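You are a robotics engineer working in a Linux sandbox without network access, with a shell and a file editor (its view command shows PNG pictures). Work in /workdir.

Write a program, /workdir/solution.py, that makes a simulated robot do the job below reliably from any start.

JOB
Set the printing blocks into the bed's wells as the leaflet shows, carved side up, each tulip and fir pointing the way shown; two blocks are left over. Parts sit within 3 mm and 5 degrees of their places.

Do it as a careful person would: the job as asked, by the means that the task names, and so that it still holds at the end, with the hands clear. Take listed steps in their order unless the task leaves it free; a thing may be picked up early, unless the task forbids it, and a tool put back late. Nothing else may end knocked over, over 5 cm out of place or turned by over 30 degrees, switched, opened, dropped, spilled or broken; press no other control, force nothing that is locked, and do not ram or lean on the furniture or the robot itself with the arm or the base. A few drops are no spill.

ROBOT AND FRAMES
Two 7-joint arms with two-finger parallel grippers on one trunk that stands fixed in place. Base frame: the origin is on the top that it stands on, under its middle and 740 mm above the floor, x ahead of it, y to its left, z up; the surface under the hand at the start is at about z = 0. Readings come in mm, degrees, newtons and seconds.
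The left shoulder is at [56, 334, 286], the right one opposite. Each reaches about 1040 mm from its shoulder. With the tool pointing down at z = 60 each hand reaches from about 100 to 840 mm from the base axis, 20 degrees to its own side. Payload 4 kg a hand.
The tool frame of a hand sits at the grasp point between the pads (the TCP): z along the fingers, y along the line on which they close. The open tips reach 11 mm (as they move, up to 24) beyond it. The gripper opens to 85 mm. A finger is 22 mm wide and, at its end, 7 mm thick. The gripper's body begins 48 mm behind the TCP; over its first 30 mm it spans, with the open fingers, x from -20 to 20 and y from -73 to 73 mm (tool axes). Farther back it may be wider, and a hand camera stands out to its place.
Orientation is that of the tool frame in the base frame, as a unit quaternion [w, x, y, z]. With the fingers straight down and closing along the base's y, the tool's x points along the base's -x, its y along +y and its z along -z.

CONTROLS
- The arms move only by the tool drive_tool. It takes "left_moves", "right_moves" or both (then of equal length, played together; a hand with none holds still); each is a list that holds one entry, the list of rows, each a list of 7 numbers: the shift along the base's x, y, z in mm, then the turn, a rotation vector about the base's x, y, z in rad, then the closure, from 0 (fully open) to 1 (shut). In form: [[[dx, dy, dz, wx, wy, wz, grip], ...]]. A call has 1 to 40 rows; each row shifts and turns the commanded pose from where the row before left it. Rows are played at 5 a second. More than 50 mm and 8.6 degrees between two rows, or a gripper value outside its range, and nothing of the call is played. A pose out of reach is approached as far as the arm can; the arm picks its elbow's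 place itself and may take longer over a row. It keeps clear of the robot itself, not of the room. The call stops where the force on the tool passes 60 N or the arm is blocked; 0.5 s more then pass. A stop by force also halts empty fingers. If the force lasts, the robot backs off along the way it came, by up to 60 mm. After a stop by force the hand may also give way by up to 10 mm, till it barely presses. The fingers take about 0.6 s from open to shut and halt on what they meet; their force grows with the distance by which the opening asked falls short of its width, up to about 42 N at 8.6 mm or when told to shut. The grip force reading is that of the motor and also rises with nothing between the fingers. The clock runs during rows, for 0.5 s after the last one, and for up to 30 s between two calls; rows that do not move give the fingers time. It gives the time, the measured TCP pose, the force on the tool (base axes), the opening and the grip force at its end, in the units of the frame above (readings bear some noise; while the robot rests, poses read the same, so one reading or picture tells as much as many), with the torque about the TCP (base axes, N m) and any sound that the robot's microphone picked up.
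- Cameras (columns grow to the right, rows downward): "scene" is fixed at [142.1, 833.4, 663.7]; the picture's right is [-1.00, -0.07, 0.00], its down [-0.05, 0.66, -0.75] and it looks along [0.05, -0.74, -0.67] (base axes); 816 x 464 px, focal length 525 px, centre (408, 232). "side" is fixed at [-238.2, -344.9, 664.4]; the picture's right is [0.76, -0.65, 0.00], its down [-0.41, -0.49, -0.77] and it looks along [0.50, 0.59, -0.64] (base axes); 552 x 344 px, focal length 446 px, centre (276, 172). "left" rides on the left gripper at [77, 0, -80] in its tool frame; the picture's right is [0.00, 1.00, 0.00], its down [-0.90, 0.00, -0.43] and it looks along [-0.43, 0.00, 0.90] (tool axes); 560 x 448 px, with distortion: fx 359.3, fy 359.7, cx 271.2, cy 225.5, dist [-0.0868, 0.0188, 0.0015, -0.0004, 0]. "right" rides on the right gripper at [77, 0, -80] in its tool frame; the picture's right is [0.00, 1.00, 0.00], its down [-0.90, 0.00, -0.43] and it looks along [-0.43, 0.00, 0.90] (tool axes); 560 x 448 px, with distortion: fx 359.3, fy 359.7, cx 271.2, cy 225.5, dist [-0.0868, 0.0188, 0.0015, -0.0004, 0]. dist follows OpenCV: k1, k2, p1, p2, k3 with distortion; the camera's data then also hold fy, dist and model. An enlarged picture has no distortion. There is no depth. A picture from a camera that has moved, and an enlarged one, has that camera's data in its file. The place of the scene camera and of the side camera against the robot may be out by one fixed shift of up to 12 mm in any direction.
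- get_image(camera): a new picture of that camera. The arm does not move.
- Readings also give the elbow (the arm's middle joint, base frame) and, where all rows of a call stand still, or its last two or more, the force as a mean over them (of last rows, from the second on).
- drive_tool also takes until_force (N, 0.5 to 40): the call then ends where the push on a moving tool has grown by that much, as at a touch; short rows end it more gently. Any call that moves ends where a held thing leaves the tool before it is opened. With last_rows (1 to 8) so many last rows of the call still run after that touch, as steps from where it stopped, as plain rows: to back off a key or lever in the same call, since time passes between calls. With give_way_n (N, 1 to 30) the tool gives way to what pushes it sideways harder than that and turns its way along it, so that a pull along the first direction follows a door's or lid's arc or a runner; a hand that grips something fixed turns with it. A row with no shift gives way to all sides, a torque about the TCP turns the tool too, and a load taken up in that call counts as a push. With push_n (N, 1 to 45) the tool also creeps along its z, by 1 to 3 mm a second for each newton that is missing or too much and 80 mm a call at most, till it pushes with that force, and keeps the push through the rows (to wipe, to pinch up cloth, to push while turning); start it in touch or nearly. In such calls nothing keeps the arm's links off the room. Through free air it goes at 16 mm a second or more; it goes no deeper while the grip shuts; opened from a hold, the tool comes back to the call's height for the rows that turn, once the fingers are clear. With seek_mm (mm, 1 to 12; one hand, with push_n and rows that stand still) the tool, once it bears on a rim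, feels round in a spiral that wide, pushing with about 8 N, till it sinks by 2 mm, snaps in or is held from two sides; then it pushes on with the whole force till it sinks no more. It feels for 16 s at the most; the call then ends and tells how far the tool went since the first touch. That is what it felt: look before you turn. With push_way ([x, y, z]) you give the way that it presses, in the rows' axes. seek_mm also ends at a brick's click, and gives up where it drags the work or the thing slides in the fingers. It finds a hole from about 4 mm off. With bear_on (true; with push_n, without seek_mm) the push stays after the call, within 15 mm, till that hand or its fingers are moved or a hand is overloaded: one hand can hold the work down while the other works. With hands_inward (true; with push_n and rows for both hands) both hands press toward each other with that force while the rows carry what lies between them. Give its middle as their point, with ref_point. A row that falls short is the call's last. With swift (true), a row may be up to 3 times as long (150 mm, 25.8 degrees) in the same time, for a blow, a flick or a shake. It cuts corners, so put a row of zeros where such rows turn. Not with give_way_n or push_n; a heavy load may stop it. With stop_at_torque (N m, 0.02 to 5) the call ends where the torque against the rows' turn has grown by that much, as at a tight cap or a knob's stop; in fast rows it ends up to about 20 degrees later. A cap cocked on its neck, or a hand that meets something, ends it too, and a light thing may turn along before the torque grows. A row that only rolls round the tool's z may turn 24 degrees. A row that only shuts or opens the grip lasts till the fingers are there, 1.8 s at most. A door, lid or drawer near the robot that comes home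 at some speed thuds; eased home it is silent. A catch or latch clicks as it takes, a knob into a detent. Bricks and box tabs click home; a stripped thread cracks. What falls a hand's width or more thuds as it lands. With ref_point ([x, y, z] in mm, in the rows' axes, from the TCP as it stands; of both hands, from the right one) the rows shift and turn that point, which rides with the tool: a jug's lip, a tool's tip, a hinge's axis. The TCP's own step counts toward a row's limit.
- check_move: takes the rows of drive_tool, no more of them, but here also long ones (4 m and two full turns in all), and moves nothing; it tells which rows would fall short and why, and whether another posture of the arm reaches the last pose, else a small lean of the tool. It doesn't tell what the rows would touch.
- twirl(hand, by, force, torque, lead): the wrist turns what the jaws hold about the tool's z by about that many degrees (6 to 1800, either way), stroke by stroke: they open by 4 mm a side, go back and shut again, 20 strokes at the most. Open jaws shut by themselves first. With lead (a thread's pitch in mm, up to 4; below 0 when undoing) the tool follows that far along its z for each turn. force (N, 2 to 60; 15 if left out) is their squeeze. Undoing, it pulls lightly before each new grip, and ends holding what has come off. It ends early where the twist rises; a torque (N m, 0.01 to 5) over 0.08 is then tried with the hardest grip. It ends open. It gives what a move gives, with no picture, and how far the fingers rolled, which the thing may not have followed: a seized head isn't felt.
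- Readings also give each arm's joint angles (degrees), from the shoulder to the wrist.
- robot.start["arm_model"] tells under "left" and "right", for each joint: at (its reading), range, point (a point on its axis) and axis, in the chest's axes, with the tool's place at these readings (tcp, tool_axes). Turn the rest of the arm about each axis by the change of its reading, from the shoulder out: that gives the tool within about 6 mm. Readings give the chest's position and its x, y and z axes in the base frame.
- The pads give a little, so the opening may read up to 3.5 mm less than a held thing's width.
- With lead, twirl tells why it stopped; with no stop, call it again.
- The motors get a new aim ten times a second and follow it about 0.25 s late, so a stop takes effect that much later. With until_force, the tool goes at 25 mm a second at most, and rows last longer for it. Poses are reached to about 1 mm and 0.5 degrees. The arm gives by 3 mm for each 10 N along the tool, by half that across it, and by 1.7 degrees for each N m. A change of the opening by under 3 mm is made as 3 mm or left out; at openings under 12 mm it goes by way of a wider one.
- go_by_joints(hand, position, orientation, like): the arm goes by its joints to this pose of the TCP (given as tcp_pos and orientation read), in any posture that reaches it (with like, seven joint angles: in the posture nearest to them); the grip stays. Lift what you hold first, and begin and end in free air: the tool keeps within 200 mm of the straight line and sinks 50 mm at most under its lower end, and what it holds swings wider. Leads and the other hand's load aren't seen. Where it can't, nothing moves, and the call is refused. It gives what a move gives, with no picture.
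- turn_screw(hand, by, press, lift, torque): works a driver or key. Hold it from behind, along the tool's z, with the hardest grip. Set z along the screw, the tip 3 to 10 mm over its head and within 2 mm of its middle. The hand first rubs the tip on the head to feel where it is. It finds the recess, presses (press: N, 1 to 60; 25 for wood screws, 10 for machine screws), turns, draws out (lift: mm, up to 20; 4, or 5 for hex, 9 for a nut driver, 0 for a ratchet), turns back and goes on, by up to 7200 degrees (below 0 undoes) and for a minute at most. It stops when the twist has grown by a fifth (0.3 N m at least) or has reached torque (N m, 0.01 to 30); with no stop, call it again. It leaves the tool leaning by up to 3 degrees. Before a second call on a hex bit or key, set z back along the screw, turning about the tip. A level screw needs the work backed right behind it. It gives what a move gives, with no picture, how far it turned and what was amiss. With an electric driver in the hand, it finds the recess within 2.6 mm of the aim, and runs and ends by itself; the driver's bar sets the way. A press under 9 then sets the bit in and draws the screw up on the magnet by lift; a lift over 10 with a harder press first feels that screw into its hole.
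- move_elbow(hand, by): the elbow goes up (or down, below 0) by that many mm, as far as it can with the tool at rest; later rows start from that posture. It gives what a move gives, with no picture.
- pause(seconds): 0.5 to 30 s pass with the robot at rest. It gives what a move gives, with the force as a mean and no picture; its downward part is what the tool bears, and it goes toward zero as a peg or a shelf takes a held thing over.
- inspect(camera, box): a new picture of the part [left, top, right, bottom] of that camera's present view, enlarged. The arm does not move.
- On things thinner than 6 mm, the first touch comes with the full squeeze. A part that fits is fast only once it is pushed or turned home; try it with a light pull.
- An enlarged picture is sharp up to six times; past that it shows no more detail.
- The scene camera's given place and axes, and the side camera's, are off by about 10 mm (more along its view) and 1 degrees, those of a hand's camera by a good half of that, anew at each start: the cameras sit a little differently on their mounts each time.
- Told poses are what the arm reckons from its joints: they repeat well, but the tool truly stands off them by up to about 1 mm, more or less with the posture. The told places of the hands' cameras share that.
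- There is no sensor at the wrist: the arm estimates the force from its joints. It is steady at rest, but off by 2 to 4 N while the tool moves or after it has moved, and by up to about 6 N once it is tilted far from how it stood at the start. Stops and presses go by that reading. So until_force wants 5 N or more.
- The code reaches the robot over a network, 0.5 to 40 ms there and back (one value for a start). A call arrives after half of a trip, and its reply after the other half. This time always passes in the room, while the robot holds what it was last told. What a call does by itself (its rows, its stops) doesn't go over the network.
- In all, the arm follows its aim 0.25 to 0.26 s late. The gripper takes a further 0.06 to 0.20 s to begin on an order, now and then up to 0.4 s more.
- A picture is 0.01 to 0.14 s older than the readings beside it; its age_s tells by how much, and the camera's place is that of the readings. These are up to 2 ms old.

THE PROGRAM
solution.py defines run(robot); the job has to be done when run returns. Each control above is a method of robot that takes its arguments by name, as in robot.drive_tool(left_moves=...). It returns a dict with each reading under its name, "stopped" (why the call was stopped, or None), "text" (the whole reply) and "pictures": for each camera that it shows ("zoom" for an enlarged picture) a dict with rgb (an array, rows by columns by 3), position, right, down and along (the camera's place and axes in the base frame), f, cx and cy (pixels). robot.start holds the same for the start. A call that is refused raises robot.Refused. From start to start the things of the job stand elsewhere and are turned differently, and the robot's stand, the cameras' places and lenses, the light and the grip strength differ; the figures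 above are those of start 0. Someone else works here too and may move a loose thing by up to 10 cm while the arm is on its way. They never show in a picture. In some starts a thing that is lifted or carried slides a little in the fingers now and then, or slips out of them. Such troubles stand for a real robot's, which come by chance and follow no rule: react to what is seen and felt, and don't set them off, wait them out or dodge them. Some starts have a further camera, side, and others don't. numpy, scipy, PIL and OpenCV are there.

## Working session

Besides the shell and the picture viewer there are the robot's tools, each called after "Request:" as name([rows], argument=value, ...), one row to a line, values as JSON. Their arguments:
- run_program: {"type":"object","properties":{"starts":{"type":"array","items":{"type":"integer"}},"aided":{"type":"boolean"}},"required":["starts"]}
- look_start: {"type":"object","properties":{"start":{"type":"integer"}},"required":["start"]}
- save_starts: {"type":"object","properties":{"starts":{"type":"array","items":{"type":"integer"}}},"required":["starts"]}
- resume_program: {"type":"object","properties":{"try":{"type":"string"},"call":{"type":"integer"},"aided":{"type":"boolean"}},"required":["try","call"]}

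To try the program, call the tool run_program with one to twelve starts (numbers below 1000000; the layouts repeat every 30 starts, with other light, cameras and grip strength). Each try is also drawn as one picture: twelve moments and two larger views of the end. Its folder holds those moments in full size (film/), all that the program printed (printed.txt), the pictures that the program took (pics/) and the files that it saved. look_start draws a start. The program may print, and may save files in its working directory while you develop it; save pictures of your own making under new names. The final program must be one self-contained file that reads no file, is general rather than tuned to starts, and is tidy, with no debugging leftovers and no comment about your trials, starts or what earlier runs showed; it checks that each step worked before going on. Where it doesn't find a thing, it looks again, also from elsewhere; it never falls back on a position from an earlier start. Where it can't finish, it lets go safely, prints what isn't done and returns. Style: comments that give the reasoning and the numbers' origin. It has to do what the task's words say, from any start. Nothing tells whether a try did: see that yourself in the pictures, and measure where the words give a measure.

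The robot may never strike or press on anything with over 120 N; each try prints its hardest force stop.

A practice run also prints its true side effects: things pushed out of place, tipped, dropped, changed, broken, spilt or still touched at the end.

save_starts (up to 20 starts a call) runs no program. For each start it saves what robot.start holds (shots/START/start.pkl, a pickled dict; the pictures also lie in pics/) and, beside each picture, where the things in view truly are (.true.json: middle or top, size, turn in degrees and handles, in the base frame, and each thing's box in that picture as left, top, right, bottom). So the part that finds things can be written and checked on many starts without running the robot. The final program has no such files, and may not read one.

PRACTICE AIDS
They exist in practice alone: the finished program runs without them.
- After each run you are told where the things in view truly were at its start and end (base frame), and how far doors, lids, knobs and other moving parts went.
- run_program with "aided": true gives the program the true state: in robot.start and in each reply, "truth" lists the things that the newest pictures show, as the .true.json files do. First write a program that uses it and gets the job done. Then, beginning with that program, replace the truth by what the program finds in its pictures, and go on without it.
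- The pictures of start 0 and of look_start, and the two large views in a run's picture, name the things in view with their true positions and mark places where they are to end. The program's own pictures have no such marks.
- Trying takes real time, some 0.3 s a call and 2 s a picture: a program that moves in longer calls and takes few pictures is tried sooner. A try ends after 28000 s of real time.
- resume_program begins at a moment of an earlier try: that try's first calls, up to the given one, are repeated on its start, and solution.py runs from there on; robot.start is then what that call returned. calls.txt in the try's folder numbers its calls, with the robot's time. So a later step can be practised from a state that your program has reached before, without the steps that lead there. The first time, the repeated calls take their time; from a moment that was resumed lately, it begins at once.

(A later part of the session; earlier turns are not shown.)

```bash
cd /workdir; cat src/e_job.py
```

```text
# ---- The job ----

# The table within the arms' reach, in cells.
CELL = 15.0
CELLS = lattice(np.arange(-300, 900, CELL), np.arange(-900, 901, CELL))
# Calibration views: the point of the bed looked at, and the spin and lean wished for. Spins part
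# the camera's shift from the bed's; different points and leans part its turn from the bed's.
CALIBRATION = [((30, 65), -75, -5), ((-30, 65), 0, -25), ((-30, -65), 0, 0), ((30, -65), 75, -20)]
# Rows that take a block once round a circle of 1.5 mm and twist it to and fro by 1.5 degrees.
ROCKING = np.diff([np.zeros(6), *([1.5 * np.cos(a), 1.5 * np.sin(a), 0, 0, 0, np.radians(1.5) * np.sin(2.5 * a)]
                                  for a in np.linspace(0, 2 * np.pi, 11)), np.zeros(6)], axis=0)


class Job:
    def __init__(self, robot):
        self.robot = robot
        self.room = Room()
        readings = dict(robot.start)
        self.arms = [Arm(robot, name, readings, self.room) for name in ("left", "right")]
        self.arms[0].other, self.arms[1].other = self.arms[::-1]
        self.active = self.arms[0]
        self.trunk = MAST + self.arms[0].column + self.arms[1].column
        self.pattern = []   # each well's (kind, yaw)
        self.filled = set()
        self.blocks = []    # loose blocks that have been measured
        self.hints = []     # (kind, point) of motifs that haven't
        self.looks = []     # (point, eye) of the looks taken in search of blocks
        self.failed = []    # (arm, tool pose) of grasps that came to nothing
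        self.mishaps = []   # (kind, point) where a block went astray
        self.bare = np.zeros(CELLS.shape[:2], bool)
        self.seen = np.zeros(CELLS.shape[:2], bool)

    # -- Looking round --

    def fixed_views(self):
        return [View(self.robot.get_image(camera=name)["pictures"][name])
                for name in ("scene", "side") if name in self.robot.start["pictures"]]

    def view_from(self, choices):
        """Take a picture from the cheapest of (cost, arm, pose) that can be reached."""
        for _, arm, pose in sorted(choices, key=lambda choice: choice[0])[:9:2]:
            with suppress(Trouble):
                arm.closure = 0.0
                arm.travel(pose)
                self.active = arm
                return arm.look()
        raise Trouble("no place to look from can be reached")

    def look_at(self, point, distance, lean=-25.0, heading=None):
        """A hand picture of a point, from another side than earlier looks at that place."""
        earlier = [eye for place, eye in self.looks if norm(place - point) < 50]
        choices = []
        for arm in self.arms:
            poses = arm.viewpoints(point, distance)
            if len(poses):
                cost = (self.detour(arm, poses) + 0.4 * abs(arm.states_of(poses)[:, 4] - lean)
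                        + sum(0.5 * np.maximum(200 - norm((poses @ arm.eye)[:, :3, 3] - eye), 0) for eye in earlier))
                if heading is not None:
                    cost += abs(wrap(yaw_of(poses) - heading))
                choices += [(value, arm, pose) for value, pose in zip(cost, poses)]
        try:
            return self.view_from(choices)
        finally:
            self.looks.append((point, (self.active.pose @ self.active.eye)[:3, 3]))

    def detour(self, arm, poses):
        """The rows to each pose, with some for the other arm to make way."""
        return arm.effort(arm.pose[None], poses) + 10 * (arm is not self.active)

    def survey(self):
        """Find the bed and the leaflet, calibrate both hand cameras and read the pattern."""
        views = [View(picture) for picture in self.robot.start["pictures"].values()]
        for attempt in range(3):
            self.room.bed = find_bed(views)
            self.room.leaflet = find_leaflet(views, self.room.bed).pose
            try:
                arms = sorted(self.arms, key=lambda arm: apart(arm.pose, self.room.bed))
                close_ups = [(arm, view) for arm in arms for view in self.calibrate(arm)]
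                break
            except Trouble:
                if attempt == 2:
                    raise
                views = self.fixed_views() + [arm.look() for arm in self.arms]
        self.read_leaflet([view for _, view in close_ups])
        for arm, view in close_ups:
            self.notice(arm, view)

    def calibrate(self, arm):
        """Fit the camera's mount, and the bed as this arm reckons it, to four views of the wells."""
        views = []
        way = 1 if arm.states_of(arm.pose[None])[0, 3] < 0 else -1
        for aim, spin, lean in CALIBRATION[::way]:
            poses = arm.viewpoints(carry(self.room.bed, (*aim, BED_TOP)), 270)
            if len(poses):
                cost = abs(arm.states_of(poses)[:, 3:5] - [spin, lean]) @ [1, 2]
                views.append(self.view_from([(value, arm, pose) for value, pose in zip(cost, poses)]))
        if len(views) < 3:
            raise Trouble(f"the {arm.name} hand can't get to see the bed")
        for wells in (find_wells(view, self.room.bed) for view in views):
            # The wells look alike after a half turn.
            guess = max((wells, wells @ level(0, 0, 0, 180)), key=lambda bed: brass_ahead(views, bed))
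            for view in views:
                view.pose = view.told
            arm.bed, arm.mount, count = fit_bed(views, guess, (6, 6, 2, 5, 5, 5, 1, 1, 1), (12, 8, 5, 3, 2))
            # A view shows up to 336 rim points; a fit that is off by a rim's width gets under 130.
            if count > 170 * len(views):
                self.room.bed = arm.bed
                return views
        arm.mount = np.eye(4)
        raise Trouble("the bed was not found")

    def read_leaflet(self, views):
        for lean, distance in ((5, 260), (-5, 330), (12, 220), (0, 400)):
            self.room.leaflet = find_leaflet(views, self.room.bed).pose
            panel = carry(sheet_of(self.room.leaflet), (*PANEL, 0))
            with suppress(Trouble, self.robot.Refused):
                views = views + [self.look_at(panel, distance, lean, yaw_of(self.room.leaflet) + 180)]
                self.room.leaflet = find_leaflet(views, self.room.bed).pose
                self.pattern = read_panel(self.active.zoom(views[-1], panel_grid(self.room.leaflet).reshape(-1, 3)),
                                          self.room.leaflet)
                if self.pattern:
                    self.room.margin = 15.0
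                    self.notice(self.active, views[-1])
                    return
        raise Trouble("the leaflet could not be read")

    # -- Keeping track of the blocks --

    def seat(self, well, bed=None):
        """The pose that a well's block is to have."""
        bed = self.room.bed if bed is None else bed
        return bed @ level(*WELLS[well], WELL_FLOOR, self.pattern[well][1])

    def seated(self):
        return [self.seat(well) for well in self.filled]

    def motifs_in(self, view):
        """(kind, pixel, point) of what may be a loose block's motif: not print, floor or seated."""
        for kind, pixel, area in motif_blobs(view):
            point = view.on_plane(pixel, MOTIF_TOP)
            if point is None:
                continue
            reach = point - view.eye
            if self.room.from_leaflet(point - np.linspace(0, 1, 60)[:, None] * reach).min() < 3:
                continue
            size = area * norm(reach) ** 3 / -reach[2] / view.focal.prod()  # motifs have 250 to 700 mm2
            raised_point = view.on_plane(pixel, WELL_FLOOR + MOTIF_TOP)
            if (100 < size < 1600 and view.sample(view.masks["wood"], PATCH + point).mean() > 0.08
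                    and not any(self.pattern[well][0] == kind and norm(self.seat(well)[:2, 3] - raised_point[:2]) < 22
                                for well in self.filled)):
                yield kind, pixel, point

    def identify(self, view, kind, pixel):
        """The share and pose of the best fit of a level block: on the table, in a well or on the bed."""
        if kind == "lozenge":
            # It is too pale for fitting its edges; but it stays on the table, and is only to be kept clear of.
            pose, score = match_block(view, kind, frame(position=view.on_plane(pixel, MOTIF_MIDDLE)))
            return score if score > 0.77 and not over_bed(self.room.bed, pose[:3, 3]) else 0.0, pose
        fits = [(0.0, None)]
        for base in (0.0, WELL_FLOOR, BED_TOP):
            middle = view.on_plane(pixel, base + MOTIF_MIDDLE)
            if over_bed(self.room.bed, middle, 10) == (base > 0):
                guess, score = match_block(view, kind, frame(position=middle))
                if score > 0.7:
                    fits.append(fit_block(view, kind, guess, (3, 3, 0.3, 0.2, 0.2, 5)))
        return max(fits, key=lambda fit: fit[0])

    def notice(self, arm, view, astray=None):
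        """Bring blocks, hints and the map of bare table up to date; returns the blocks measured.

        A block of the kind that is `astray` may be tilted, so it has to fit better to count as level.
        """
        def shown_as(name, points):
            plain = (view.pixels(points)[..., 1] < CLEAR_OF_FINGERS * view.size[1]) & (norm(points - view.eye) < 600)
            return plain & (view.sample(view.masks[name], points) > 0.9) & arm.in_sight(view.eye, points)

        self.bare |= shown_as("table", CELLS)
        self.seen |= self.bare | shown_as("brown", CELLS)
        core = lattice((-8, 0, 8), (-8, 0, 8)) + BODY_MIDDLE
        self.blocks = [block for block in self.blocks if not shown_as("table", carry(block.pose, core)).all()]
        measured = []
        for kind, pixel, point in self.motifs_in(view):
            share, pose = self.identify(view, kind, pixel) if norm(point - view.eye) < 560 else (0.0, None)
            fallen = any(norm(middle_of(block.pose) - point) < 40 and not is_level(block.pose) for block in self.blocks)
            # A level block gets over 0.8, one that is a little tilted less, print and half a motif under 0.5.
            if share < (0.85 if kind == astray or fallen else 0.65):
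                self.hints.append((kind, point))
                continue
            block = Block(kind, pose, norm(view.eye - pose[:3, 3]))
            same = [old for old in self.blocks if norm(middle_of(old.pose) - middle_of(pose)) < 22]
            if not any(old.kind == kind and old.seen_from < 0.7 * block.seen_from and apart(old.pose, pose) < 5
                       for old in same):
                self.blocks = [old for old in self.blocks if old not in same] + [block]
                measured.append(block)
        self.sift_hints()
        return measured

    def sift_hints(self):
        """Drop the hints that a measured block explains, or that three looks have not cleared up."""
        def is_open(kind, point):
            explained = any(block.kind == kind and norm(block.pose[:2, 3] - point[:2]) < 40 for block in self.blocks)
            return not explained and sum(norm(place - point) < 50 for place, _ in self.looks) < 3

        self.hints = [hint for hint in self.hints if hint[0] in dict(self.pattern) and is_open(*hint)]

    def open_cells(self, margin):
        """The cells that are this far from the bed, the leaflet, the robot and every known block."""
        free = ~over_bed(self.room.bed, CELLS, margin) & (self.room.from_leaflet(CELLS) > margin)
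        free &= from_rods(CELLS + [0, 0, 40], self.trunk) > margin
        for block in self.blocks:
            free &= norm(CELLS[..., :2] - block.pose[:2, 3]) > margin + 30
        return free & (carry(inverse(self.room.bed), CELLS)[..., 0] < WALL - 110)

    def search(self, kind):
        """One look for a block: where a motif was glimpsed, else where no camera has seen the table."""
        if not any(hint[0] == kind for hint in self.hints):
            self.hints += [(found, point) for view in self.fixed_views() for found, _, point in self.motifs_in(view)
                           if not over_bed(self.room.bed, point, 20) and min(
                               norm(point - arm.shoulder) for arm in self.arms) < 900]
            self.sift_hints()
        points = [point for found, point in self.hints if found == kind]
        if points:
            point = min(points, key=lambda p: norm(p - self.active.pose[:3, 3]))
            self.hints = [hint for hint in self.hints if norm(hint[1] - point) > 50]
        else:
            unknown = self.open_cells(10) & ~self.seen
            for place, _ in self.looks:
                unknown &= norm(CELLS - place) > 70
            unknown = cv2.erode(unknown.astype(np.float32), np.ones((2, 2), np.uint8))  # room for a block
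            # The blocks are strewn round the bed, most of them within 300 mm.
            promise = unknown * cv2.GaussianBlur(unknown, (0, 0), 4) * np.exp(-norm(CELLS - self.room.bed[:3, 3]) / 120)
            if promise.max() < 1e-3:
                raise Trouble(f"no {kind} block was found")
            point = CELLS[np.unravel_index(promise.argmax(), promise.shape)]
        again = any(norm(place - point) < 50 for place, _ in self.looks)
        with suppress(Trouble):
            view = self.look_at(point, 210 if again else 340)
            self.notice(self.active, view)

    def obstacles(self, block=None):
        return self.seated() + [other.pose for other in self.blocks if other is not block]

    def votes(self, views):
        """Maps of the wood that no known block, nor the leaflet, nor the bed's brass explains."""
        table = lattice(np.linspace(TABLE_BACK + 15, WALL, 30), np.linspace(15 - TABLE_SIDE, TABLE_SIDE - 15, 50))
        sheet = lattice(np.linspace(-8, SHEET_LENGTH, 20), np.linspace(-SHEET_HALF - 8, SHEET_HALF + 8, 20))
        brass = np.array(list(product((-BED_BACK - 2, BED_FRONT + 1), np.linspace(-BED_SIDE, BED_SIDE, 11), (0, 22))))
        solids = [carry(sheet_of(self.room.leaflet), sheet), carry(self.room.bed, brass),
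                  *(carry(pose, BLOCK_CORNERS) for pose in self.obstacles())]
        solids += [np.linspace(start, end, 12)[:, None] + 0.8 * radius * corners((-1, -1, 0), (1, 1, 0))
                   for start, end, radius in self.trunk]
        return [votes_for(view, carry(self.room.bed, table), solids) for view in views]

    def fallen_at(self, point, views, sought):
        """The block whose body fills the unexplained wood at a point, or None if the views don't settle it."""
        views = [view for view in views
                 if view.shows(point, 20) and view.pixels(point)[1] < CLEAR_OF_FINGERS * view.size[1]]
        if len(views) < 4:
            return None
        votes = self.votes(views)
        body = fit_body(views, votes, point, self.room.bed, self.obstacles())
        # A true fit gets about 0.95. Sheen lowers that, but more views leave less room for a false one.
        if agreement(views, votes, body) < 1.0 - 0.04 * len(views):
            return None
        return Block(*with_motif(views, votes, body, sought), 400.0)
< truncated lines 266-303 >
...  + 0.3 * abs(arm.states_of(tools)[:, 4:]).sum(axis=1) + off_centre + 8 * ~wide + 80 * hidden)
            for failed in (pose for other, pose in self.failed if other is arm):
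                # A marker far out on the hand tells apart places, sides and leans alike.
                cost += 100 * (norm(carry(tools, [(100, 0, -200)])[:, 0] - carry(failed, (100, 0, -200))) < 25)
            for index in np.flatnonzero(narrow & np.isfinite(cost)):
                yield cost[index], arm, choice[index], WIDE if wide[index] else NARROW

    def direct_plans(self, block, well):
        """The ways to take a block to a well in one grasp."""
        turns = (0, 90, 180, 270) if block.kind in FOURFOLD else (0,)
        for cost, arm, hold, opening in self.grasps(block, WELL_HOLDS):
            targets = np.array([self.seat(well, arm.bed) @ level(0, 0, 0, yaw) for yaw in turns])
            total = cost + arm.effort((block.pose @ hold)[None], targets @ hold) + strain(arm, targets @ hold, targets)
            if np.isfinite(total.min()):
                yield Plan(total.min(), arm, block, hold, opening, targets[total.argmin()], well)

    def free_spots(self, start, end):
        """Middles of bare patches of table, those nearest to the way between two poses first."""
        patches = cv2.erode(self.bare.astype(np.uint8), np.ones((5, 5), np.uint8)) > 0
        spots = CELLS[::2, ::2][(patches & self.open_cells(50))[::2, ::2]]
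        return spots[np.argsort(norm(spots - start[:3, 3]) + 1.3 * norm(spots - end[:3, 3]))]

    def varied_grasps(self, block):
        """The best few grasps for setting a block down elsewhere, no two of them much alike."""
        grasps = [(cost + release(hold)[1], arm, hold, opening)
                  for cost, arm, hold, opening in self.grasps(block, ALL_HOLDS)]
        chosen = []
        for cost, arm, hold, opening in sorted(grasps, key=lambda grasp: grasp[0]):
            if len(chosen) == 10 or cost == np.inf:
                break
            if all(other[1] is not arm or angle_between(other[2], hold) > 10 for other in chosen):
                chosen.append((cost, arm, hold, opening))
        return chosen

    def relay_plans(self, block, well=None):
        """The ways to move a block to a free spot, from which one grasp takes it to the well if given."""
        firsts = self.varied_grasps(block)
        ends = [release(hold)[0] for _, _, hold, _ in firsts]
        seconds = []
        for arm in self.arms if well is not None else ():
            seat = self.seat(well, arm.bed)
            seconds += [(arm, hold, seat @ hold) for hold in WELL_HOLDS[strain(arm, seat @ WELL_HOLDS, seat) == 0]]
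        for spot in self.free_spots(block.pose, self.room.bed)[:250] if firsts else ():
            places = np.array([level(*spot, yaw) for yaw in range(0, 360, 30)])
            totals = np.array([cost + arm.effort((block.pose @ hold)[None], places @ end @ hold)
                               + strain(arm, places @ end @ hold, places)
                               for (cost, arm, hold, _), end in zip(firsts, ends)])
            if well is not None and np.isfinite(totals).any():
                totals += np.min([np.full(len(places), np.inf)] + [
                    arm.effort(places @ hold, tool[None]) + strain(arm, places @ hold, places)
                    + 0.3 * abs(arm.states_of(tool[None])[0, 4]) for arm, hold, tool in seconds], axis=0)
            first, index = np.unravel_index(totals.argmin(), totals.shape)
            if np.isfinite(totals[first, index]):
                _, arm, hold, opening = firsts[first]
                yield Plan(30 + totals[first, index], arm, block, hold, opening, places[index] @ ends[first], None)

    def best_plan(self, blocks, well):
        """The cheapest move of one of these blocks: to the well or toward it, else just out of the way."""
        fitting = [block for block in blocks if block.kind == self.pattern[well][0] and is_level(block.pose)
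                   and all(apart(other, self.seat(well)) > 48 for other in self.obstacles(block))]
        plans = [plan for block in fitting for plan in self.direct_plans(block, well)]
        if min((plan.cost for plan in plans), default=np.inf) > 70:
            for block in blocks:
                plans += islice(self.relay_plans(block, well if block in fitting else None), 12)
        return min(plans, key=lambda plan: plan.cost, default=None)

    def plan_for(self, well):
        """The next move toward filling a well, or None if no known block will do. Fallen blocks come first."""
        strays = [block for block in self.blocks if block.kind in dict(self.pattern)
                  and (over_bed(self.room.bed, middle_of(block.pose)) or not is_level(block.pose))]
        plan = self.best_plan(strays, well)
        if plan:
            return plan
        if any(apart(other, self.seat(well)) <= 48 for other in self.obstacles()):
            raise Trouble("a block that can't be grasped lies over the well")
        return self.best_plan([block for block in self.blocks if block.kind == self.pattern[well][0]], well)

    # -- Handling --

    def confirm(self, arm, old):
        """The block as a last picture from over it shows it, since someone may have moved it."""
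        view = arm.look()
        self.blocks.remove(old)
        if is_level(old.pose):
            for block in self.notice(arm, view):
                if block.kind == old.kind and apart(block.pose, old.pose) < 15:
                    if block.kind in FOURFOLD:
                        block.pose = turned_like(block.pose, old.pose)
                    return block
        elif agreement([view], self.votes([view]), old.pose) > 0.6:
            self.blocks.append(old)
            return old
        raise Astray("it was not seen in its place")

    def take(self, plan):
        """Pick the block up; returns the hold."""
        arm = plan.arm
        self.active, arm.closure = arm, 1 - plan.opening / 85
        tool = plan.block.pose @ plan.hold
        arm.travel(backed(tool, HOVER), then=[tool, lifted(tool, plan.block.pose)])
        block = self.confirm(arm, plan.block)
        tool = block.pose @ plan.hold
        if (angle_between(block.pose, plan.block.pose) > 12
                or not fingers_fit(tool[None], plan.opening, self.room.bed, self.obstacles(block))[0]):
            raise Trouble("the block lies otherwise than planned for")
        self.blocks.remove(block)
        if not (arm.follow([backed(tool, 35), tool], until_force=12) and arm.grip()):
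            self.let_go(arm, plan.opening)
            raise Astray("the fingers missed it")
        hold = pinched(inverse(block.pose) @ arm.pose)
        arm.follow([lifted(arm.pose, block.pose)])
        return hold

    def let_go(self, arm, opening=NARROW):
        arm.open_to(opening)
        arm.follow([backed(arm.pose, HOVER)])

    def put_down(self, arm, kind, target, hold):
        """Lower the block to the table by touch, let go, and see where it lies."""
        goal = target @ hold
        arm.follow([raised(goal, 35)])
        arm.follow([raised(goal, -8)], until_force=8)
        self.let_go(arm, WIDE)
        if not any(block.kind == kind and apart(block.pose, target) < 50 for block in self.notice(arm, arm.look())):
            raise Astray("it is not seen carved side up")

    def measure_held(self, arm, view, kind, hold):
        """The hold as the picture shows it. Between the pads a block can only slide and pivot."""
        tool = arm.tool_in(view)
        across = abs(np.round(hold[:3, 1]))  # which of the block's axes the pads press along
        guess = tool @ inverse(hold)
        as_gripped = [*(1 - 0.5 * across)[:2], 3, *(0.2 + 0.2 * across)]
        share, pose = fit_block(view, kind, guess, as_gripped, (6, 4, 2.5, 1.5))
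        if share < 0.8:
            as_slid = [*(6 - 5.5 * across), *(0.3 + 8 * across)]
            share, pose = fit_block(view, kind, guess, as_slid, (14, 9, 6, 4, 2.5, 1.5))
        if share < 0.6:
            raise Trouble("the held block is not as expected")
        return inverse(pose) @ tool

    def set_in(self, arm, well, target, hold):
        """Measure block and well in one picture, push the block home, let go and check it."""
        kind = self.pattern[well][0]
        view = arm.look()
        hold = self.measure_held(arm, view, kind, hold)
        solids = [carry(pose, BLOCK_CORNERS) for pose in (*self.seated(), arm.pose @ inverse(hold))]
        solids += [carry(arm.pose, corners((-20, 18 * side, -50), (20, 60 * side, FINGER_TIP))) for side in (-1, 1)]
        bed, _, count = fit_bed([view], arm.bed, (0.7, 0.7, 0.1), (3.5, 2), solids)
        if count > 20:
            target = bed @ inverse(arm.bed) @ target
        goal = target @ hold
        rim = BED_TOP - WELL_FLOOR

        def is_home():
            # If the block has slid down in the fingers, the hand stops short and a picture has to tell.
            return (arm.pose @ inverse(hold))[2, 3] < WELL_FLOOR + 2.5 or self.sits_in(arm.look(), well, bed)

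        def give_up(reason):
            arm.follow([raised(goal, CARRY - WELL_FLOOR)])
            raise Trouble(reason)

        if not arm.follow([raised(goal, 30), raised(goal, rim + 8)], until_force=20):
            give_up("something stands over the well")
        # Aiming 3 mm too deep gives a push of 10 N on the well's floor.
        arm.follow([raised(goal, rim + 2), raised(goal, -3)], until_force=20)
        # The chamfers are too rough to guide a block by themselves: rock it in, else feel round.
        remedies = [dict(arm.moves(ROCKING), push_n=12), dict(arm.moves(np.zeros((3, 6))), push_n=10, seek_mm=4)]
        while not is_home():
            if not remedies:
                give_up("the block did not go into its well")
            arm.call("drive_tool", **remedies.pop(0), push_way=[0, 0, -1])
        self.let_go(arm)
        view = arm.look()
        if not self.sits_in(view, well, arm.bed):
            raise Astray("it is not seen sitting in its well")
        self.filled.add(well)
        self.notice(arm, view)

    def sits_in(self, view, well, bed):
        """Whether a picture shows the right block, the right way round, level and down in a well."""
        seat = self.seat(well, bed)
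        share, pose = fit_block(view, self.pattern[well][0], seat, (0.7, 0.7, 3, 2, 2, 2))
        error = inverse(seat) @ pose
        return share > 0.6 and norm(error[:3, 3]) < 2.5 and tilt_of(error) < 4 and abs(yaw_of(error)) < 4

    def carry_out(self, plan):
        """One move of a block. Whatever goes wrong, it ends with the hand empty."""
        arm, kind, hold = plan.arm, plan.block.kind, plan.hold
        try:
            try:
                hold = self.take(plan)
                arm.travel(lifted(plan.target @ hold, plan.target), then=[plan.target @ hold])
                if plan.well is None:
                    self.put_down(arm, kind, plan.target, hold)
                else:
                    self.set_in(arm, plan.well, plan.target, hold)
                return
            except Trouble as trouble:
                print(f"Trying another way, as {trouble}.")
                if arm.loaded:
                    self.set_aside(arm, kind, hold)
        except Astray as reason:
            print(f"Looking for the {kind} block, as {reason}.")
            self.mishaps.append((kind, arm.pose[:3, 3] * [1, 1, 0]))
            arm.follow([raised(arm.pose, 30)])
            self.locate(*self.mishaps[-1])
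        self.failed.append((arm, plan.block.pose @ plan.hold))

    def set_aside(self, arm, kind, hold):
        """Put the held block on the nearest free spot that the arm gets to."""
        held = arm.pose @ inverse(hold)
        places = [level(*spot, yaw) for spot in self.free_spots(held, held)[:60] for yaw in range(0, 360, 45)]
        targets = np.reshape(places, (-1, 4, 4)) @ release(hold)[0]
        costs = arm.effort(arm.pose[None], targets @ hold) + 10 * strain(arm, targets @ hold, targets)
        for target in targets[np.argsort(costs)][np.sort(costs) < np.inf][:24:4]:
            with suppress(Trouble):
                arm.travel(lifted(target @ hold, target), then=[target @ hold])
                return self.put_down(arm, kind, target, hold)
        raise Trouble("there is no place to put the block down")

    def fill(self, well):
        moves = searches = 0
        while well not in self.filled:
            if moves >= 20 or searches >= 25:
                raise Trouble("it has not worked in many attempts")
            plan = self.plan_for(well)
            if plan:
                moves += 1
                self.carry_out(plan)
            else:
                searches += 1
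                self.search(self.pattern[well][0])

    def check_bed(self):
        """Look the bed over, and count as empty each well whose block fails in two looks."""
        doubtful = set(self.filled)
        for _ in range(2):
            if doubtful:
                middle = np.mean([self.seat(well)[:3, 3] for well in doubtful], axis=0)
                view = self.look_at(middle, 300)
                doubtful = {well for well in doubtful if not self.sits_in(view, well, self.active.bed)}
        self.filled -= doubtful
        self.mishaps += [(self.pattern[well][0], self.seat(well)[:3, 3]) for well in doubtful]

    def work(self):
        self.survey()
        for _ in range(3):
            for well, (kind, _) in enumerate(self.pattern):
                try:
                    self.fill(well)
                except Trouble as trouble:
                    print(f"The {kind} for well {well + 1} has to wait: {trouble}.")
                    if any(arm.loaded for arm in self.arms):
                        raise
            self.check_bed()
            if len(self.filled) == len(WELLS):
                return
            for kind, place in self.mishaps[::-1]:
                if self.count(kind) < sum(wanted == kind for wanted, _ in self.pattern):
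                    self.locate(kind, place)
            self.looks, self.failed = [], []

    def finish(self):
        """Let go of anything still held, by touch, and lift both hands well clear."""
        for arm in self.arms:
            with suppress(Astray, self.robot.Refused):
                if arm.loaded:
                    arm.follow([raised(arm.pose, 25 - arm.pose[2, 3])], until_force=8)
                    self.let_go(arm)
            with suppress(Astray, self.robot.Refused):
                if arm.pose[2, 3] < 150:
                    arm.follow([raised(arm.pose, 170 - arm.pose[2, 3])])


def run(robot):
    job = Job(robot)
    try:
        job.work()
    except (Trouble, robot.Refused) as trouble:
        print(f"Stopped: {trouble}.")
    job.finish()
    empty = [well + 1 for well in range(len(WELLS)) if well not in job.filled]
    print(f"Not done: wells {empty} (counted down the columns from the left)." if empty
          else "All twelve blocks sit in their wells.")
```

```bash
cd /workdir; sed -n 262,306p src/e_job.py; cat src/d_plan.py
```

```text
        # A true fit gets about 0.95. Sheen lowers that, but more views leave less room for a false one.
        if agreement(views, votes, body) < 1.0 - 0.04 * len(views):
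            return None
        return Block(*with_motif(views, votes, body, sought), 400.0)

    def locate(self, kind, place):
        """Find a block that has gone astray near a place: by its motif if level, else by its outline."""
        self.looks = [look for look in self.looks if norm(look[0] - place) > 200]
        self.seen &= norm(CELLS - place) > 150
        known, views, aim = self.count(kind), [], None
        for _ in range(9):
            with suppress(Trouble):
                views.append(self.look_at(place, 320, 0) if aim is None else self.look_at(aim, 260, 0))
                self.notice(self.active, views[-1], astray=kind)
                aim, strength = strongest_vote(views, self.votes(views), place)
                if strength < 0.25 + 0.15 * len(views):
                    aim = None
                elif block := self.fallen_at(aim, views, kind):
                    self.blocks.append(block)
                    self.sift_hints()
                    aim = None
                if aim is None and len(views) >= (2 if self.count(kind) > known else 6):
                    return

    def count(self, kind):
        """How many blocks of a kind are known, loose or seated."""
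        return (sum(block.kind == kind for block in self.blocks)
                + sum(self.pattern[well][0] == kind for well in self.filled))

    # -- Planning --

    def grasps(self, block, choice):
        """(cost, arm, hold, opening) for each of these holds that an arm can take on a block."""
        choice = choice[(block.pose @ choice)[:, 2, 2] < -0.6]
        tools = block.pose @ choice
        wide, narrow = (fingers_fit(tools, opening, self.room.bed, self.obstacles(block)) for opening in (WIDE, NARROW))
        off_centre = np.maximum(norm(carry(tools, [(0, 0, FINGER_TIP - INSET)])[:, 0] - middle_of(block.pose)) - 5, 0)
        hovers = backed(tools, HOVER)
        for arm in self.arms:
            hidden = ~arm.in_sight((hovers @ arm.eye)[:, :3, 3], carry(block.pose, (0, 0, MOTIF_TOP)))
            cost = (self.detour(arm, hovers) + strain(arm, tools, block.pose)
                    + 0.3 * abs(arm.states_of(tools)[:, 4:]).sum(axis=1) + off_centre + 8 * ~wide + 80 * hidden)
            for failed in (pose for other, pose in self.failed if other is arm):
                # A marker far out on the hand tells apart places, sides and leans alike.
                cost += 100 * (norm(carry(tools, [(100, 0, -200)])[:, 0] - carry(failed, (100, 0, -200))) < 25)
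# ---- Grasps ----

HOVER = 70.0  # backed off this far along the fingers, the camera has the block in mid-picture
CARRY = 56.0  # a carried block's bottom passes 18 mm over seated blocks, and has little way to fall
INSET = 6.0  # the middle of the touching part of a pad, from its end
# Seated blocks stand 18 mm apart, which leaves room for a finger at the narrow opening only.
WIDE, NARROW = 56.0, 46.0

# `hold` is the tool's pose in the block's frame, `target` the pose that the block is to get, and
# `well` is None for a move to a free spot.
Plan = namedtuple("Plan", "cost arm block hold opening target well")


@dataclass(eq=False)
class Block:
    kind: str
    pose: np.ndarray
    seen_from: float  # the camera's distance; the nearer, the better the pose


def backed(poses, by):
    return poses @ level(0, 0, -by)


def lifted(tools, block):
    """The tool's poses with a block, now at this pose, raised to carrying height."""
    return raised(tools, max(CARRY - carry(block, BLOCK_CORNERS)[..., 2].min(), 30))


def holds(leans, pinches):
    """Tool poses that pinch a block from each side. A negative lean lifts the camera.

    `pinches(lean)` lists places for the pads: along the block's faces, and up from its bottom.
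    """
    side, lean, along, height = np.array([(side, lean, *pinch) for side in (0, 90, 180, 270)
                                          for lean in leans for pinch in pinches(np.radians(lean))]).T
    rotations = turn("ZY", np.column_stack([side, lean])) @ DOWN
    places = np.column_stack([along * np.cos(np.radians(side)), along * np.sin(np.radians(side)), height])
    return frame(rotations, places - (FINGER_TIP - INSET) * rotations[:, :, 2])


# For a well the fingers' corners stay 11 mm up the block, 3 mm over the bed's top; and at a lean
# over 12 degrees the camera sees the held block too flatly to measure it.
WELL_HOLDS = holds((0, -15, -25, -35, 12),
                   lambda lean: [(0, 11 + INSET * np.cos(lean) + FINGER_WIDTH / 2 * abs(np.sin(lean)))])
# Holds from all round, for a block that has fallen or that lies hard by the arm's own base.
ALL_HOLDS = holds(np.arange(-27, 28) * 6.5, lambda _: product((0, -8, 8, -15, 15), (6.5, 11.5, 17)))


def side_and_lean(hold):
    side = 90 * round(bearing(hold[:3, 1]) / 90) + 90
    fingers = turn("z", -side) @ hold[:3, 2]
    return side, np.degrees(np.arctan2(-fingers[0], -fingers[2]))


def pinched(hold):
    """A hold after the shutting pads have centred the block and squared it up."""
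    side, lean = side_and_lean(hold)
    return level(0, 0, 0, side) @ frame(turn("y", lean) @ DOWN, turn("z", -side) @ hold[:3, 3] * [1, 0, 1])


def release(hold):
    """The block's pose over a level place as it is let go from a hold, and the cost of that way.

    So low, the hand can lean only from -45 to 30 degrees. But a block that stands on an edge drops
    onto its bottom from up to 57 degrees, and onto its side from up to 30. One that is upside down
    is therefore laid on its side first.
    """
    side, lean = side_and_lean(hold)
    for rest, leeway in ((0, 46), (90, 20), (-90, 20), (180, 46)):
        wanted = wrap(lean + rest)
        hand = np.clip(wanted, -45, 30)
        if abs(wanted - hand) <= leeway:
            break
    rotation = turn("ZYZ", (side, hand - lean, -side))
    lowest = (BLOCK_CORNERS @ rotation.T)[:, 2].min()
    pose = frame(rotation, [0, 0, -lowest] - rotation @ BODY_MIDDLE * [1, 1, 0])
    clear = carry(pose @ hold, finger_points(2 * BLOCK_HALF))[:, 2].min() > 2
    return pose, abs(rest) + 0.5 * abs(wanted - hand) if clear else np.inf


def strain(arm, tools, block):
    """The cost of working at these tool poses, on a block that lies at this pose; inf if barred."""
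    return -4 * np.min([arm.comfort(tools, working=True), arm.comfort(backed(tools, HOVER)),
                        arm.comfort(lifted(tools, block))], axis=0)


@lru_cache(None)
def finger_points(opening):
    """Points on and in both fingers, which are 7 mm thick at the end and 15 mm at 30 mm from it."""
    x, share, back, side = np.array(list(product(np.linspace(-11, 11, 6), (0, 0.5, 1), range(0, 45, 5), (-1, 1)))).T
    return np.column_stack([x, side * (opening / 2 + share * (7 + 0.27 * back)), FINGER_TIP - back])


def fingers_fit(tools, opening, bed, blocks):
    """At which tool poses the open fingers keep 2 mm from the table, the bed and these blocks."""
    points = carry(tools, finger_points(opening))
    free = points[..., 2] > 2 + BED_TOP * over_bed(bed, points, 3)
    for block in blocks:
        if norm(tools[:, :2, 3] - block[:2, 3]).min() < 110:
            local = abs(carry(inverse(block), points) - [0, 0, MOTIF_TOP / 2])
            free &= (local - [BLOCK_HALF, BLOCK_HALF, MOTIF_TOP / 2]).max(axis=-1) > 2
    return free.all(axis=1)


def turned_like(pose, model):
    """The pose of a fourfold block, turned by quarters to be most like another."""
    return pose @ level(0, 0, 0, 90 * round(yaw_of(inverse(pose) @ model) / 90))
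```

```bash
cd /workdir; cat src/a_base.py; cat src/dev.py
```

```text
"""Set the printing blocks into the bed's wells as the leaflet shows.

The program finds the bed and the leaflet, reads the leaflet's FROM ABOVE panel, and fills the
wells column by column, the order of the leaflet's steps. A well has only 0.5 mm of play a side,
so each hand camera is first calibrated on the bed, and block and well are measured in one picture
just before the block goes in. A block that no single grasp can take to its well is first moved to
a free spot. Lengths are in mm, angles in degrees, poses are 4 x 4 matrices in the base frame.
"""
from collections import namedtuple
from contextlib import suppress
from dataclasses import dataclass
from functools import cached_property, lru_cache
from itertools import islice, product

import cv2
import numpy as np
from scipy.optimize import least_squares
from scipy.spatial.transform import Rotation, Slerp

# ---- The things of the job, as measured in calibrated close-ups and by touch ----

# Block frame: origin in the middle of the bottom face, x the way the motif points, z up.
BLOCK_HALF, BODY_TOP, MOTIF_MIDDLE, MOTIF_TOP = 19.0, 23.0, 24.5, 26.0
# Left half of each motif's outline, from its tip back; two motifs repeat theirs round the middle.
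HALF_OUTLINE = {
    "tulip": [(15.9, 0), (15.0, 1.15), (12.9, 2.35), (10.4, 3.15), (8.6, 3.4), (11.2, 6.65),
              (12.25, 9.05), (12.3, 10.35), (11.1, 10.7), (8.2, 10.15), (4.7, 8.45), (2.1, 6.4),
              (0.15, 3.85), (-1.1, 1.35), (-15.9, 1.35)],
    "fir": [(16.3, 0), (5.4, 7.0), (5.4, 3.5), (-3.1, 10.9), (-3.1, 4.9), (-12.0, 14.9),
            (-12.0, 2.05), (-16.5, 2.05)],
    "rosette": [(15.95, 0), (15.3, 1.05), (13.55, 2.1), (11.2, 2.85), (8.5, 2.85), (5.8, 2.05),
                (4.3, 1.05), (3.6, 0)],
    "lozenge": [(15.7, 0), (8.8, 6.9), (1.9, 0)],
}
REPEATS = {"tulip": 1, "fir": 1, "rosette": 8, "lozenge": 4}
# The colour channel in which a motif is darkest against the pale wood.
MOTIF_CHANNEL = {"tulip": 1, "fir": 0, "rosette": 0, "lozenge": 2}
# A quarter turn leaves these motifs as they are.
FOURFOLD = ("rosette", "lozenge")

# Bed frame: origin on the table under the middle of the wells, x toward the brass strip.
BED_TOP, WELL_FLOOR, WELL_HALF, PITCH = 20.0, 12.0, 19.5, 56.0
BED_BACK, BED_FRONT, BED_SIDE = -104.0, 110.0, 125.0
# Four columns of three from left to right, every second one dropped by half a pitch.
WELLS = [((1.25 - row - column % 2 / 2) * PITCH, (1.5 - column) * PITCH)
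         for column in range(4) for row in range(3)]
# The wall stands some 465 mm behind the bed's middle, and a picture frame juts out from it.
WALL = 430.0
TABLE_BACK, TABLE_SIDE = -385.0, 700.0  # the table's edges on the robot's side, and left and right

# Leaflet frame: origin in the middle of the sheet's foot, x away from the reader, z up.
SHEET_HALF, SHEET_LENGTH, SHEET_SLANT, LEAFLET_DEPTH = 210.0, 306.0, 60.0, 193.0
PANEL = (66.0, -124.0)  # middle of the FROM ABOVE panel: up the sheet, and to the left


class Trouble(Exception):
    """A step has not worked; the text says which."""


class Astray(Exception):
    """A block is neither in the fingers nor at a known place; the text says why."""


# ---- Poses ----

def turn(axes, degrees):
    return Rotation.from_euler(axes, degrees, degrees=True).as_matrix()


def frame(rotation=np.eye(3), position=(0.0, 0.0, 0.0)):
    """A pose, or a stack of them."""
    rotation, position = np.asarray(rotation), np.asarray(position)
    pose = np.zeros(np.broadcast_shapes(rotation.shape[:-2], position.shape[:-1]) + (4, 4))
    pose[..., :3, :3], pose[..., :3, 3], pose[..., 3, 3] = rotation, position, 1.0
    return pose


def level(x, y, z=0.0, yaw=0.0):
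    c, s = np.cos(np.radians(yaw)), np.sin(np.radians(yaw))
    return np.array([[c, -s, 0, x], [s, c, 0, y], [0, 0, 1, z], [0, 0, 0, 1.0]])


def nudge(six):
    """The pose of a shift and a rotation vector in degrees."""
    return frame(Rotation.from_rotvec(six[..., 3:], degrees=True).as_matrix(), six[..., :3])


def raised(pose, by):
    return level(0, 0, by) @ pose


def carry(pose, points):
    """Points of a frame (or of a stack of frames) in the frame's parent."""
    points = np.asarray(points, float)
    if pose.ndim == 2:
        return points @ pose[:3, :3].T + pose[:3, 3]
    return points @ np.swapaxes(pose[:, :3, :3], 1, 2) + pose[:, None, :3, 3]


inverse = np.linalg.inv


def norm(vectors):
    return np.sqrt(np.sum(np.square(vectors), axis=-1))


def unit(vectors):
    return vectors / (norm(vectors)[..., None] + 1e-9)


def wrap(degrees, period=360.0):
    return (degrees + period / 2) % period - period / 2


def bearing(vector):
    return np.degrees(np.arctan2(vector[..., 1], vector[..., 0]))


def yaw_of(pose):
    return bearing(pose[..., :3, 0])


def tilt_of(pose):
    return np.degrees(np.arccos(np.clip(pose[2, 2], -1, 1)))


def angle_between(one, other):
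    return np.degrees(Rotation.from_matrix(one[:3, :3].T @ other[:3, :3]).magnitude())


def apart(one, other):
    """How far two poses are apart, seen from above."""
    return norm(one[:2, 3] - other[:2, 3])


def lattice(xs, ys, z=0.0):
    x, y = np.meshgrid(xs, ys, indexing="ij")
    return np.stack([x, y, np.full(x.shape, z)], axis=-1)


def corners(low, high):
    return np.array(list(product(*zip(low, high))), float)


BLOCK_CORNERS = corners((-BLOCK_HALF, -BLOCK_HALF, 0), (BLOCK_HALF, BLOCK_HALF, MOTIF_TOP))
BODY_MIDDLE = np.array([0, 0, BODY_TOP / 2])


def middle_of(block):
    return carry(block, BODY_MIDDLE)


def about_middle(moves):
    """Moves in a block's frame, turning about its middle instead of its origin."""
    return frame(position=BODY_MIDDLE) @ moves @ frame(position=-BODY_MIDDLE)


def is_level(block):
    """Whether a block stands flat, carved side up, on the table or in a well or on the bed."""
    return tilt_of(block) < 4 and block[2, 3] < BED_TOP + 4


def over_bed(bed, points, margin=0.0):
    local = carry(inverse(bed), points)
    return ((local[..., 0] > BED_BACK - margin) & (local[..., 0] < BED_FRONT + margin)
            & (abs(local[..., 1]) < BED_SIDE + margin))


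def sheet_of(leaflet):
    """The printed side's frame: x up the sheet, y to the reader's left, z out of the paper."""
    return leaflet @ frame(turn("y", -SHEET_SLANT))




# ======== development harness ========
import pickle, time as _time
np.set_printoptions(precision=1, suppress=True, linewidth=200)
_NOSIDE = False; _DROP = 0.0; _rng = np.random.default_rng(); _HELD = []; _CASES = []
_LOG = []; _OUT = open("dev.txt", "w"); _T0 = _time.time(); _J = {"drops": 0}
def _say(*a):
    print("%6.1f" % _J.get("clock", 0), *a, file=_OUT, flush=True)
def _six(p):
    return np.array([*p[:3, 3], *Rotation.from_matrix(p[:3, :3]).as_rotvec(degrees=True)])
def _xyz(p):
    return "(%.1f %.1f %.1f y%.1f t%.1f)" % (*p[:3, 3], yaw_of(p), tilt_of(p))
class _Robot:
    def __init__(s, r): s.r = r; s.start = r.start; s.Refused = r.Refused; s.n = 0; s.pics = 0
    def __getattr__(s, name):
        f = getattr(s.r, name)
        def g(**k):
            s.n += 1
            if _J.get("clock", 0) > 1300: raise SystemError("time cap")
            if _DROP and name == "drive_tool":
                h = "left" if "left_moves" in k else "right"; arm = [a for a in _J["job"].arms if a.name == h][0]; rows = k[h + "_moves"][0]
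                if arm.loaded and len(rows) > 5 and len(k) == 1 and _J["drops"] < 8 and _rng.random() < _DROP:
                    path = arm.pose[:3, 3] + np.cumsum(np.array(rows)[:, :3], axis=0)
                    ok = np.flatnonzero(over_bed(arm.room.bed, path, 25))
                    if len(ok) > 1:
                        cut = max(1, _rng.choice(ok) - 2); _J["drops"] += 1
                        f(**{h + "_moves": [rows[:cut] + [[*r[:6], 0.3] for r in (rows[cut:] + [[0.0] * 7] * 3)[:3]]]})
                        f(**{h + "_moves": [[[0, 0, 25, 0, 0, 0, 0.3]] * 2]})
                        k = {h + "_moves": [[[0, 0, 0, 0, 0, 0, 1]]]}; _say("INJECTED DROP")
            try: r = f(**k)
            except s.Refused as e:
                _say("REFUSED", name, str(e)[:200]); raise
            _J["clock"] = r.get("clock", _J.get("clock", 0))
            if name in ("get_image", "inspect"):
                s.pics += 1; _J["pic"] = len(_LOG)
                _LOG.append(dict(n=s.n, cam=k["camera"], pic=list(r["pictures"].values())[0], truth=r.get("truth")))
                _say("  #%d pic%d" % (s.n, len(_LOG) - 1), k["camera"])
            elif name == "check_move":
                if "fall short" in r["text"]: _say("  #%d CHECK" % s.n, r["text"][r["text"].find("(row"):][:200].replace("\n", " "))
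            else:
                h = k.get("hand") or ("left" if "left_moves" in k else "right")
                opt = {a: b for a, b in k.items() if "moves" not in a and a not in ("position", "orientation", "hand", "by", "push_way", "like")}
                _say("  #%d" % s.n, name[:5], h, len(k.get(h + "_moves", [[]])[0]), opt or "", np.array(r[h + "_tcp_pos"]), "q", np.round(r[h + "_joint angles"]).astype(int),
                     "F", np.round(r[h + "_ft_force"]).astype(int), "w", r[h + "_gripper_width"], ("STOP " + str(r["stopped"])[11:80]) if r["stopped"] else "",
                     r.get("the %s tool went since the first touch" % h, ""))
            return r
        return g
def _wrap(owner, name, show):
    f = getattr(owner, name) if not isinstance(owner, dict) else owner[name]
    def g(*a, **k):
        try: r = f(*a, **k)
        except Trouble as e:
            _say(name, "TROUBLE", e); raise
        t = show(r, *a, **k)
        if t: _say(name, t)
        return r
    if isinstance(owner, dict): owner[name] = g
    else: setattr(owner, name, g)
def _plan(p, job, well):
    if p is None: return "well %d: none" % well
    return "well %d %s cost %.0f %s from %s to %s st %s open %d" % (well, p.block.kind, p.cost, p.arm.name, _xyz(p.block.pose), _xyz(p.target), p.arm.states_of((p.block.pose @ p.hold)[None])[0].round(), p.opening)
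_wrap(Job, "plan_for", _plan)
_wrap(Job, "calibrate", lambda r, job, arm: "%s bed %s mount %s" % (arm.name, _xyz(arm.bed), np.round(_six(arm.mount), 2).tolist()))
_wrap(Job, "read_leaflet", lambda r, job, v: "%s %s" % (_xyz(job.room.leaflet), " ".join(k[0] + str(y) for k, y in job.pattern)))
_wrap(Job, "notice", lambda r, job, *a, **k: "%s | known %d hints %s" % (" ".join(b.kind[0] + _xyz(b.pose) for b in r), len(job.blocks), [(k[0], *p[:2].round().astype(int).tolist()) for k, p in job.hints]))
_wrap(Job, "look_at", lambda r, job, p, d, *a: "%s d%d" % (p, d))
_wrap(Job, "measure_held", lambda r, job, arm, view, kind, hold: _HELD.append((_J["pic"], kind, hold, r)) or "change %s share %.2f" % (_six(hold @ inverse(r)), _J["fit"][0]))
_wrap(Job, "sits_in", lambda r, job, view, well, bed: "%d %s share %.2f err %s" % (well, r, _J["fit"][0], _six(inverse(job.seat(well, bed)) @ _J["fit"][1])))
_wrap(Job, "set_in", lambda *a: None); _wrap(Job, "take", lambda *a: None)
_wrap(globals(), "fit_body", lambda r, views, *a: "%d views middle %s tilt %.0f" % (len(views), middle_of(r), tilt_of(r)))
_wrap(globals(), "agreement", lambda r, *a: "%.2f" % r)
_wrap(globals(), "with_motif", lambda r, *a: "%s centre %s tilt %.0f" % (r[0], carry(r[1], (0, 0, 13)), tilt_of(r[1])))
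_wrap(globals(), "strongest_vote", lambda r, views, *a: "%d views %s %.2f" % (len(views), r[0], r[1]))
_locate = Job.locate
def _loc(job, kind, place):
    first = len(_LOG); _say("LOCATE", kind, place); _locate(job, kind, place)
    _CASES.append(dict(kind=kind, place=place, pics=list(range(first, len(_LOG))), blocks=[(b.kind, b.pose) for b in job.blocks], seated=job.seated()))
    _say("LOCATED", [b.kind[0] + _xyz(b.pose) for b in job.blocks if norm(b.pose[:3, 3] - place) < 200 and b.kind == kind], "TRUTH",
         [(t["centre"], t["tilt"]) for t in (_LOG[-1]["truth"] or []) if t["name"].startswith(kind) and norm(t["centre"] - place) < 200 and (t["tilt"] or t["centre"][2] != 25)])
Job.locate = _loc
def print(*a, _print=print, **k):
    _print(*a, **k)
    if not k: _say("PRINT", *a)
_wrap(Arm, "travel", lambda *a, **k: None)
_wrap(Arm, "foresee", lambda r, arm, poses: None if r[1] == len(poses) else "%s %d of %d" % (arm.name, r[1], len(poses)))
_wrap(globals(), "fit_block", lambda r, *a, **k: _J.update(fit=r))
_wrap(Job, "identify", lambda r, job, view, kind, pixel: None if r[0] > 0.85 or r[0] < 0.4 else "%s share %.2f %s" % (kind, r[0], _xyz(r[1])))
_wrap(globals(), "fit_bed", lambda r, views, bed, *a, **k: "count %d moved %s" % (r[2], _xyz(inverse(bed) @ r[0])))
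_wrap(globals(), "find_bed", lambda r, *a, **k: _xyz(r))
_wrap(globals(), "find_leaflet", lambda r, *a, **k: "%s %.2f" % (_xyz(r.pose), r.score))
_run = run
_init = Job.__init__
def _keep(s, robot): _init(s, robot); _J["job"] = s
Job.__init__ = _keep
def run(robot):
    r = _Robot(robot)
    if _NOSIDE: r.start = dict(r.start, pictures={k: v for k, v in r.start['pictures'].items() if k != 'side'})
    try: _run(r)
    except SystemError:
        print("time cap")
    except BaseException:
        import traceback; _say(traceback.format_exc()); raise
    finally:
        job = _J["job"]
        pickle.dump(dict(log=_LOG, held=_HELD, cases=_CASES, mounts={a.name: a.mount for a in job.arms}, beds={a.name: a.bed for a in job.arms}, eyes={a.name: a.eye for a in job.arms}, leaflet=job.room.leaflet), open("log.pkl", "wb"))
        print("sim %.0f s, real %.0f s, calls %d, pics %d" % (_J.get("clock", 0), _time.time() - _T0, r.n, r.pics))
```

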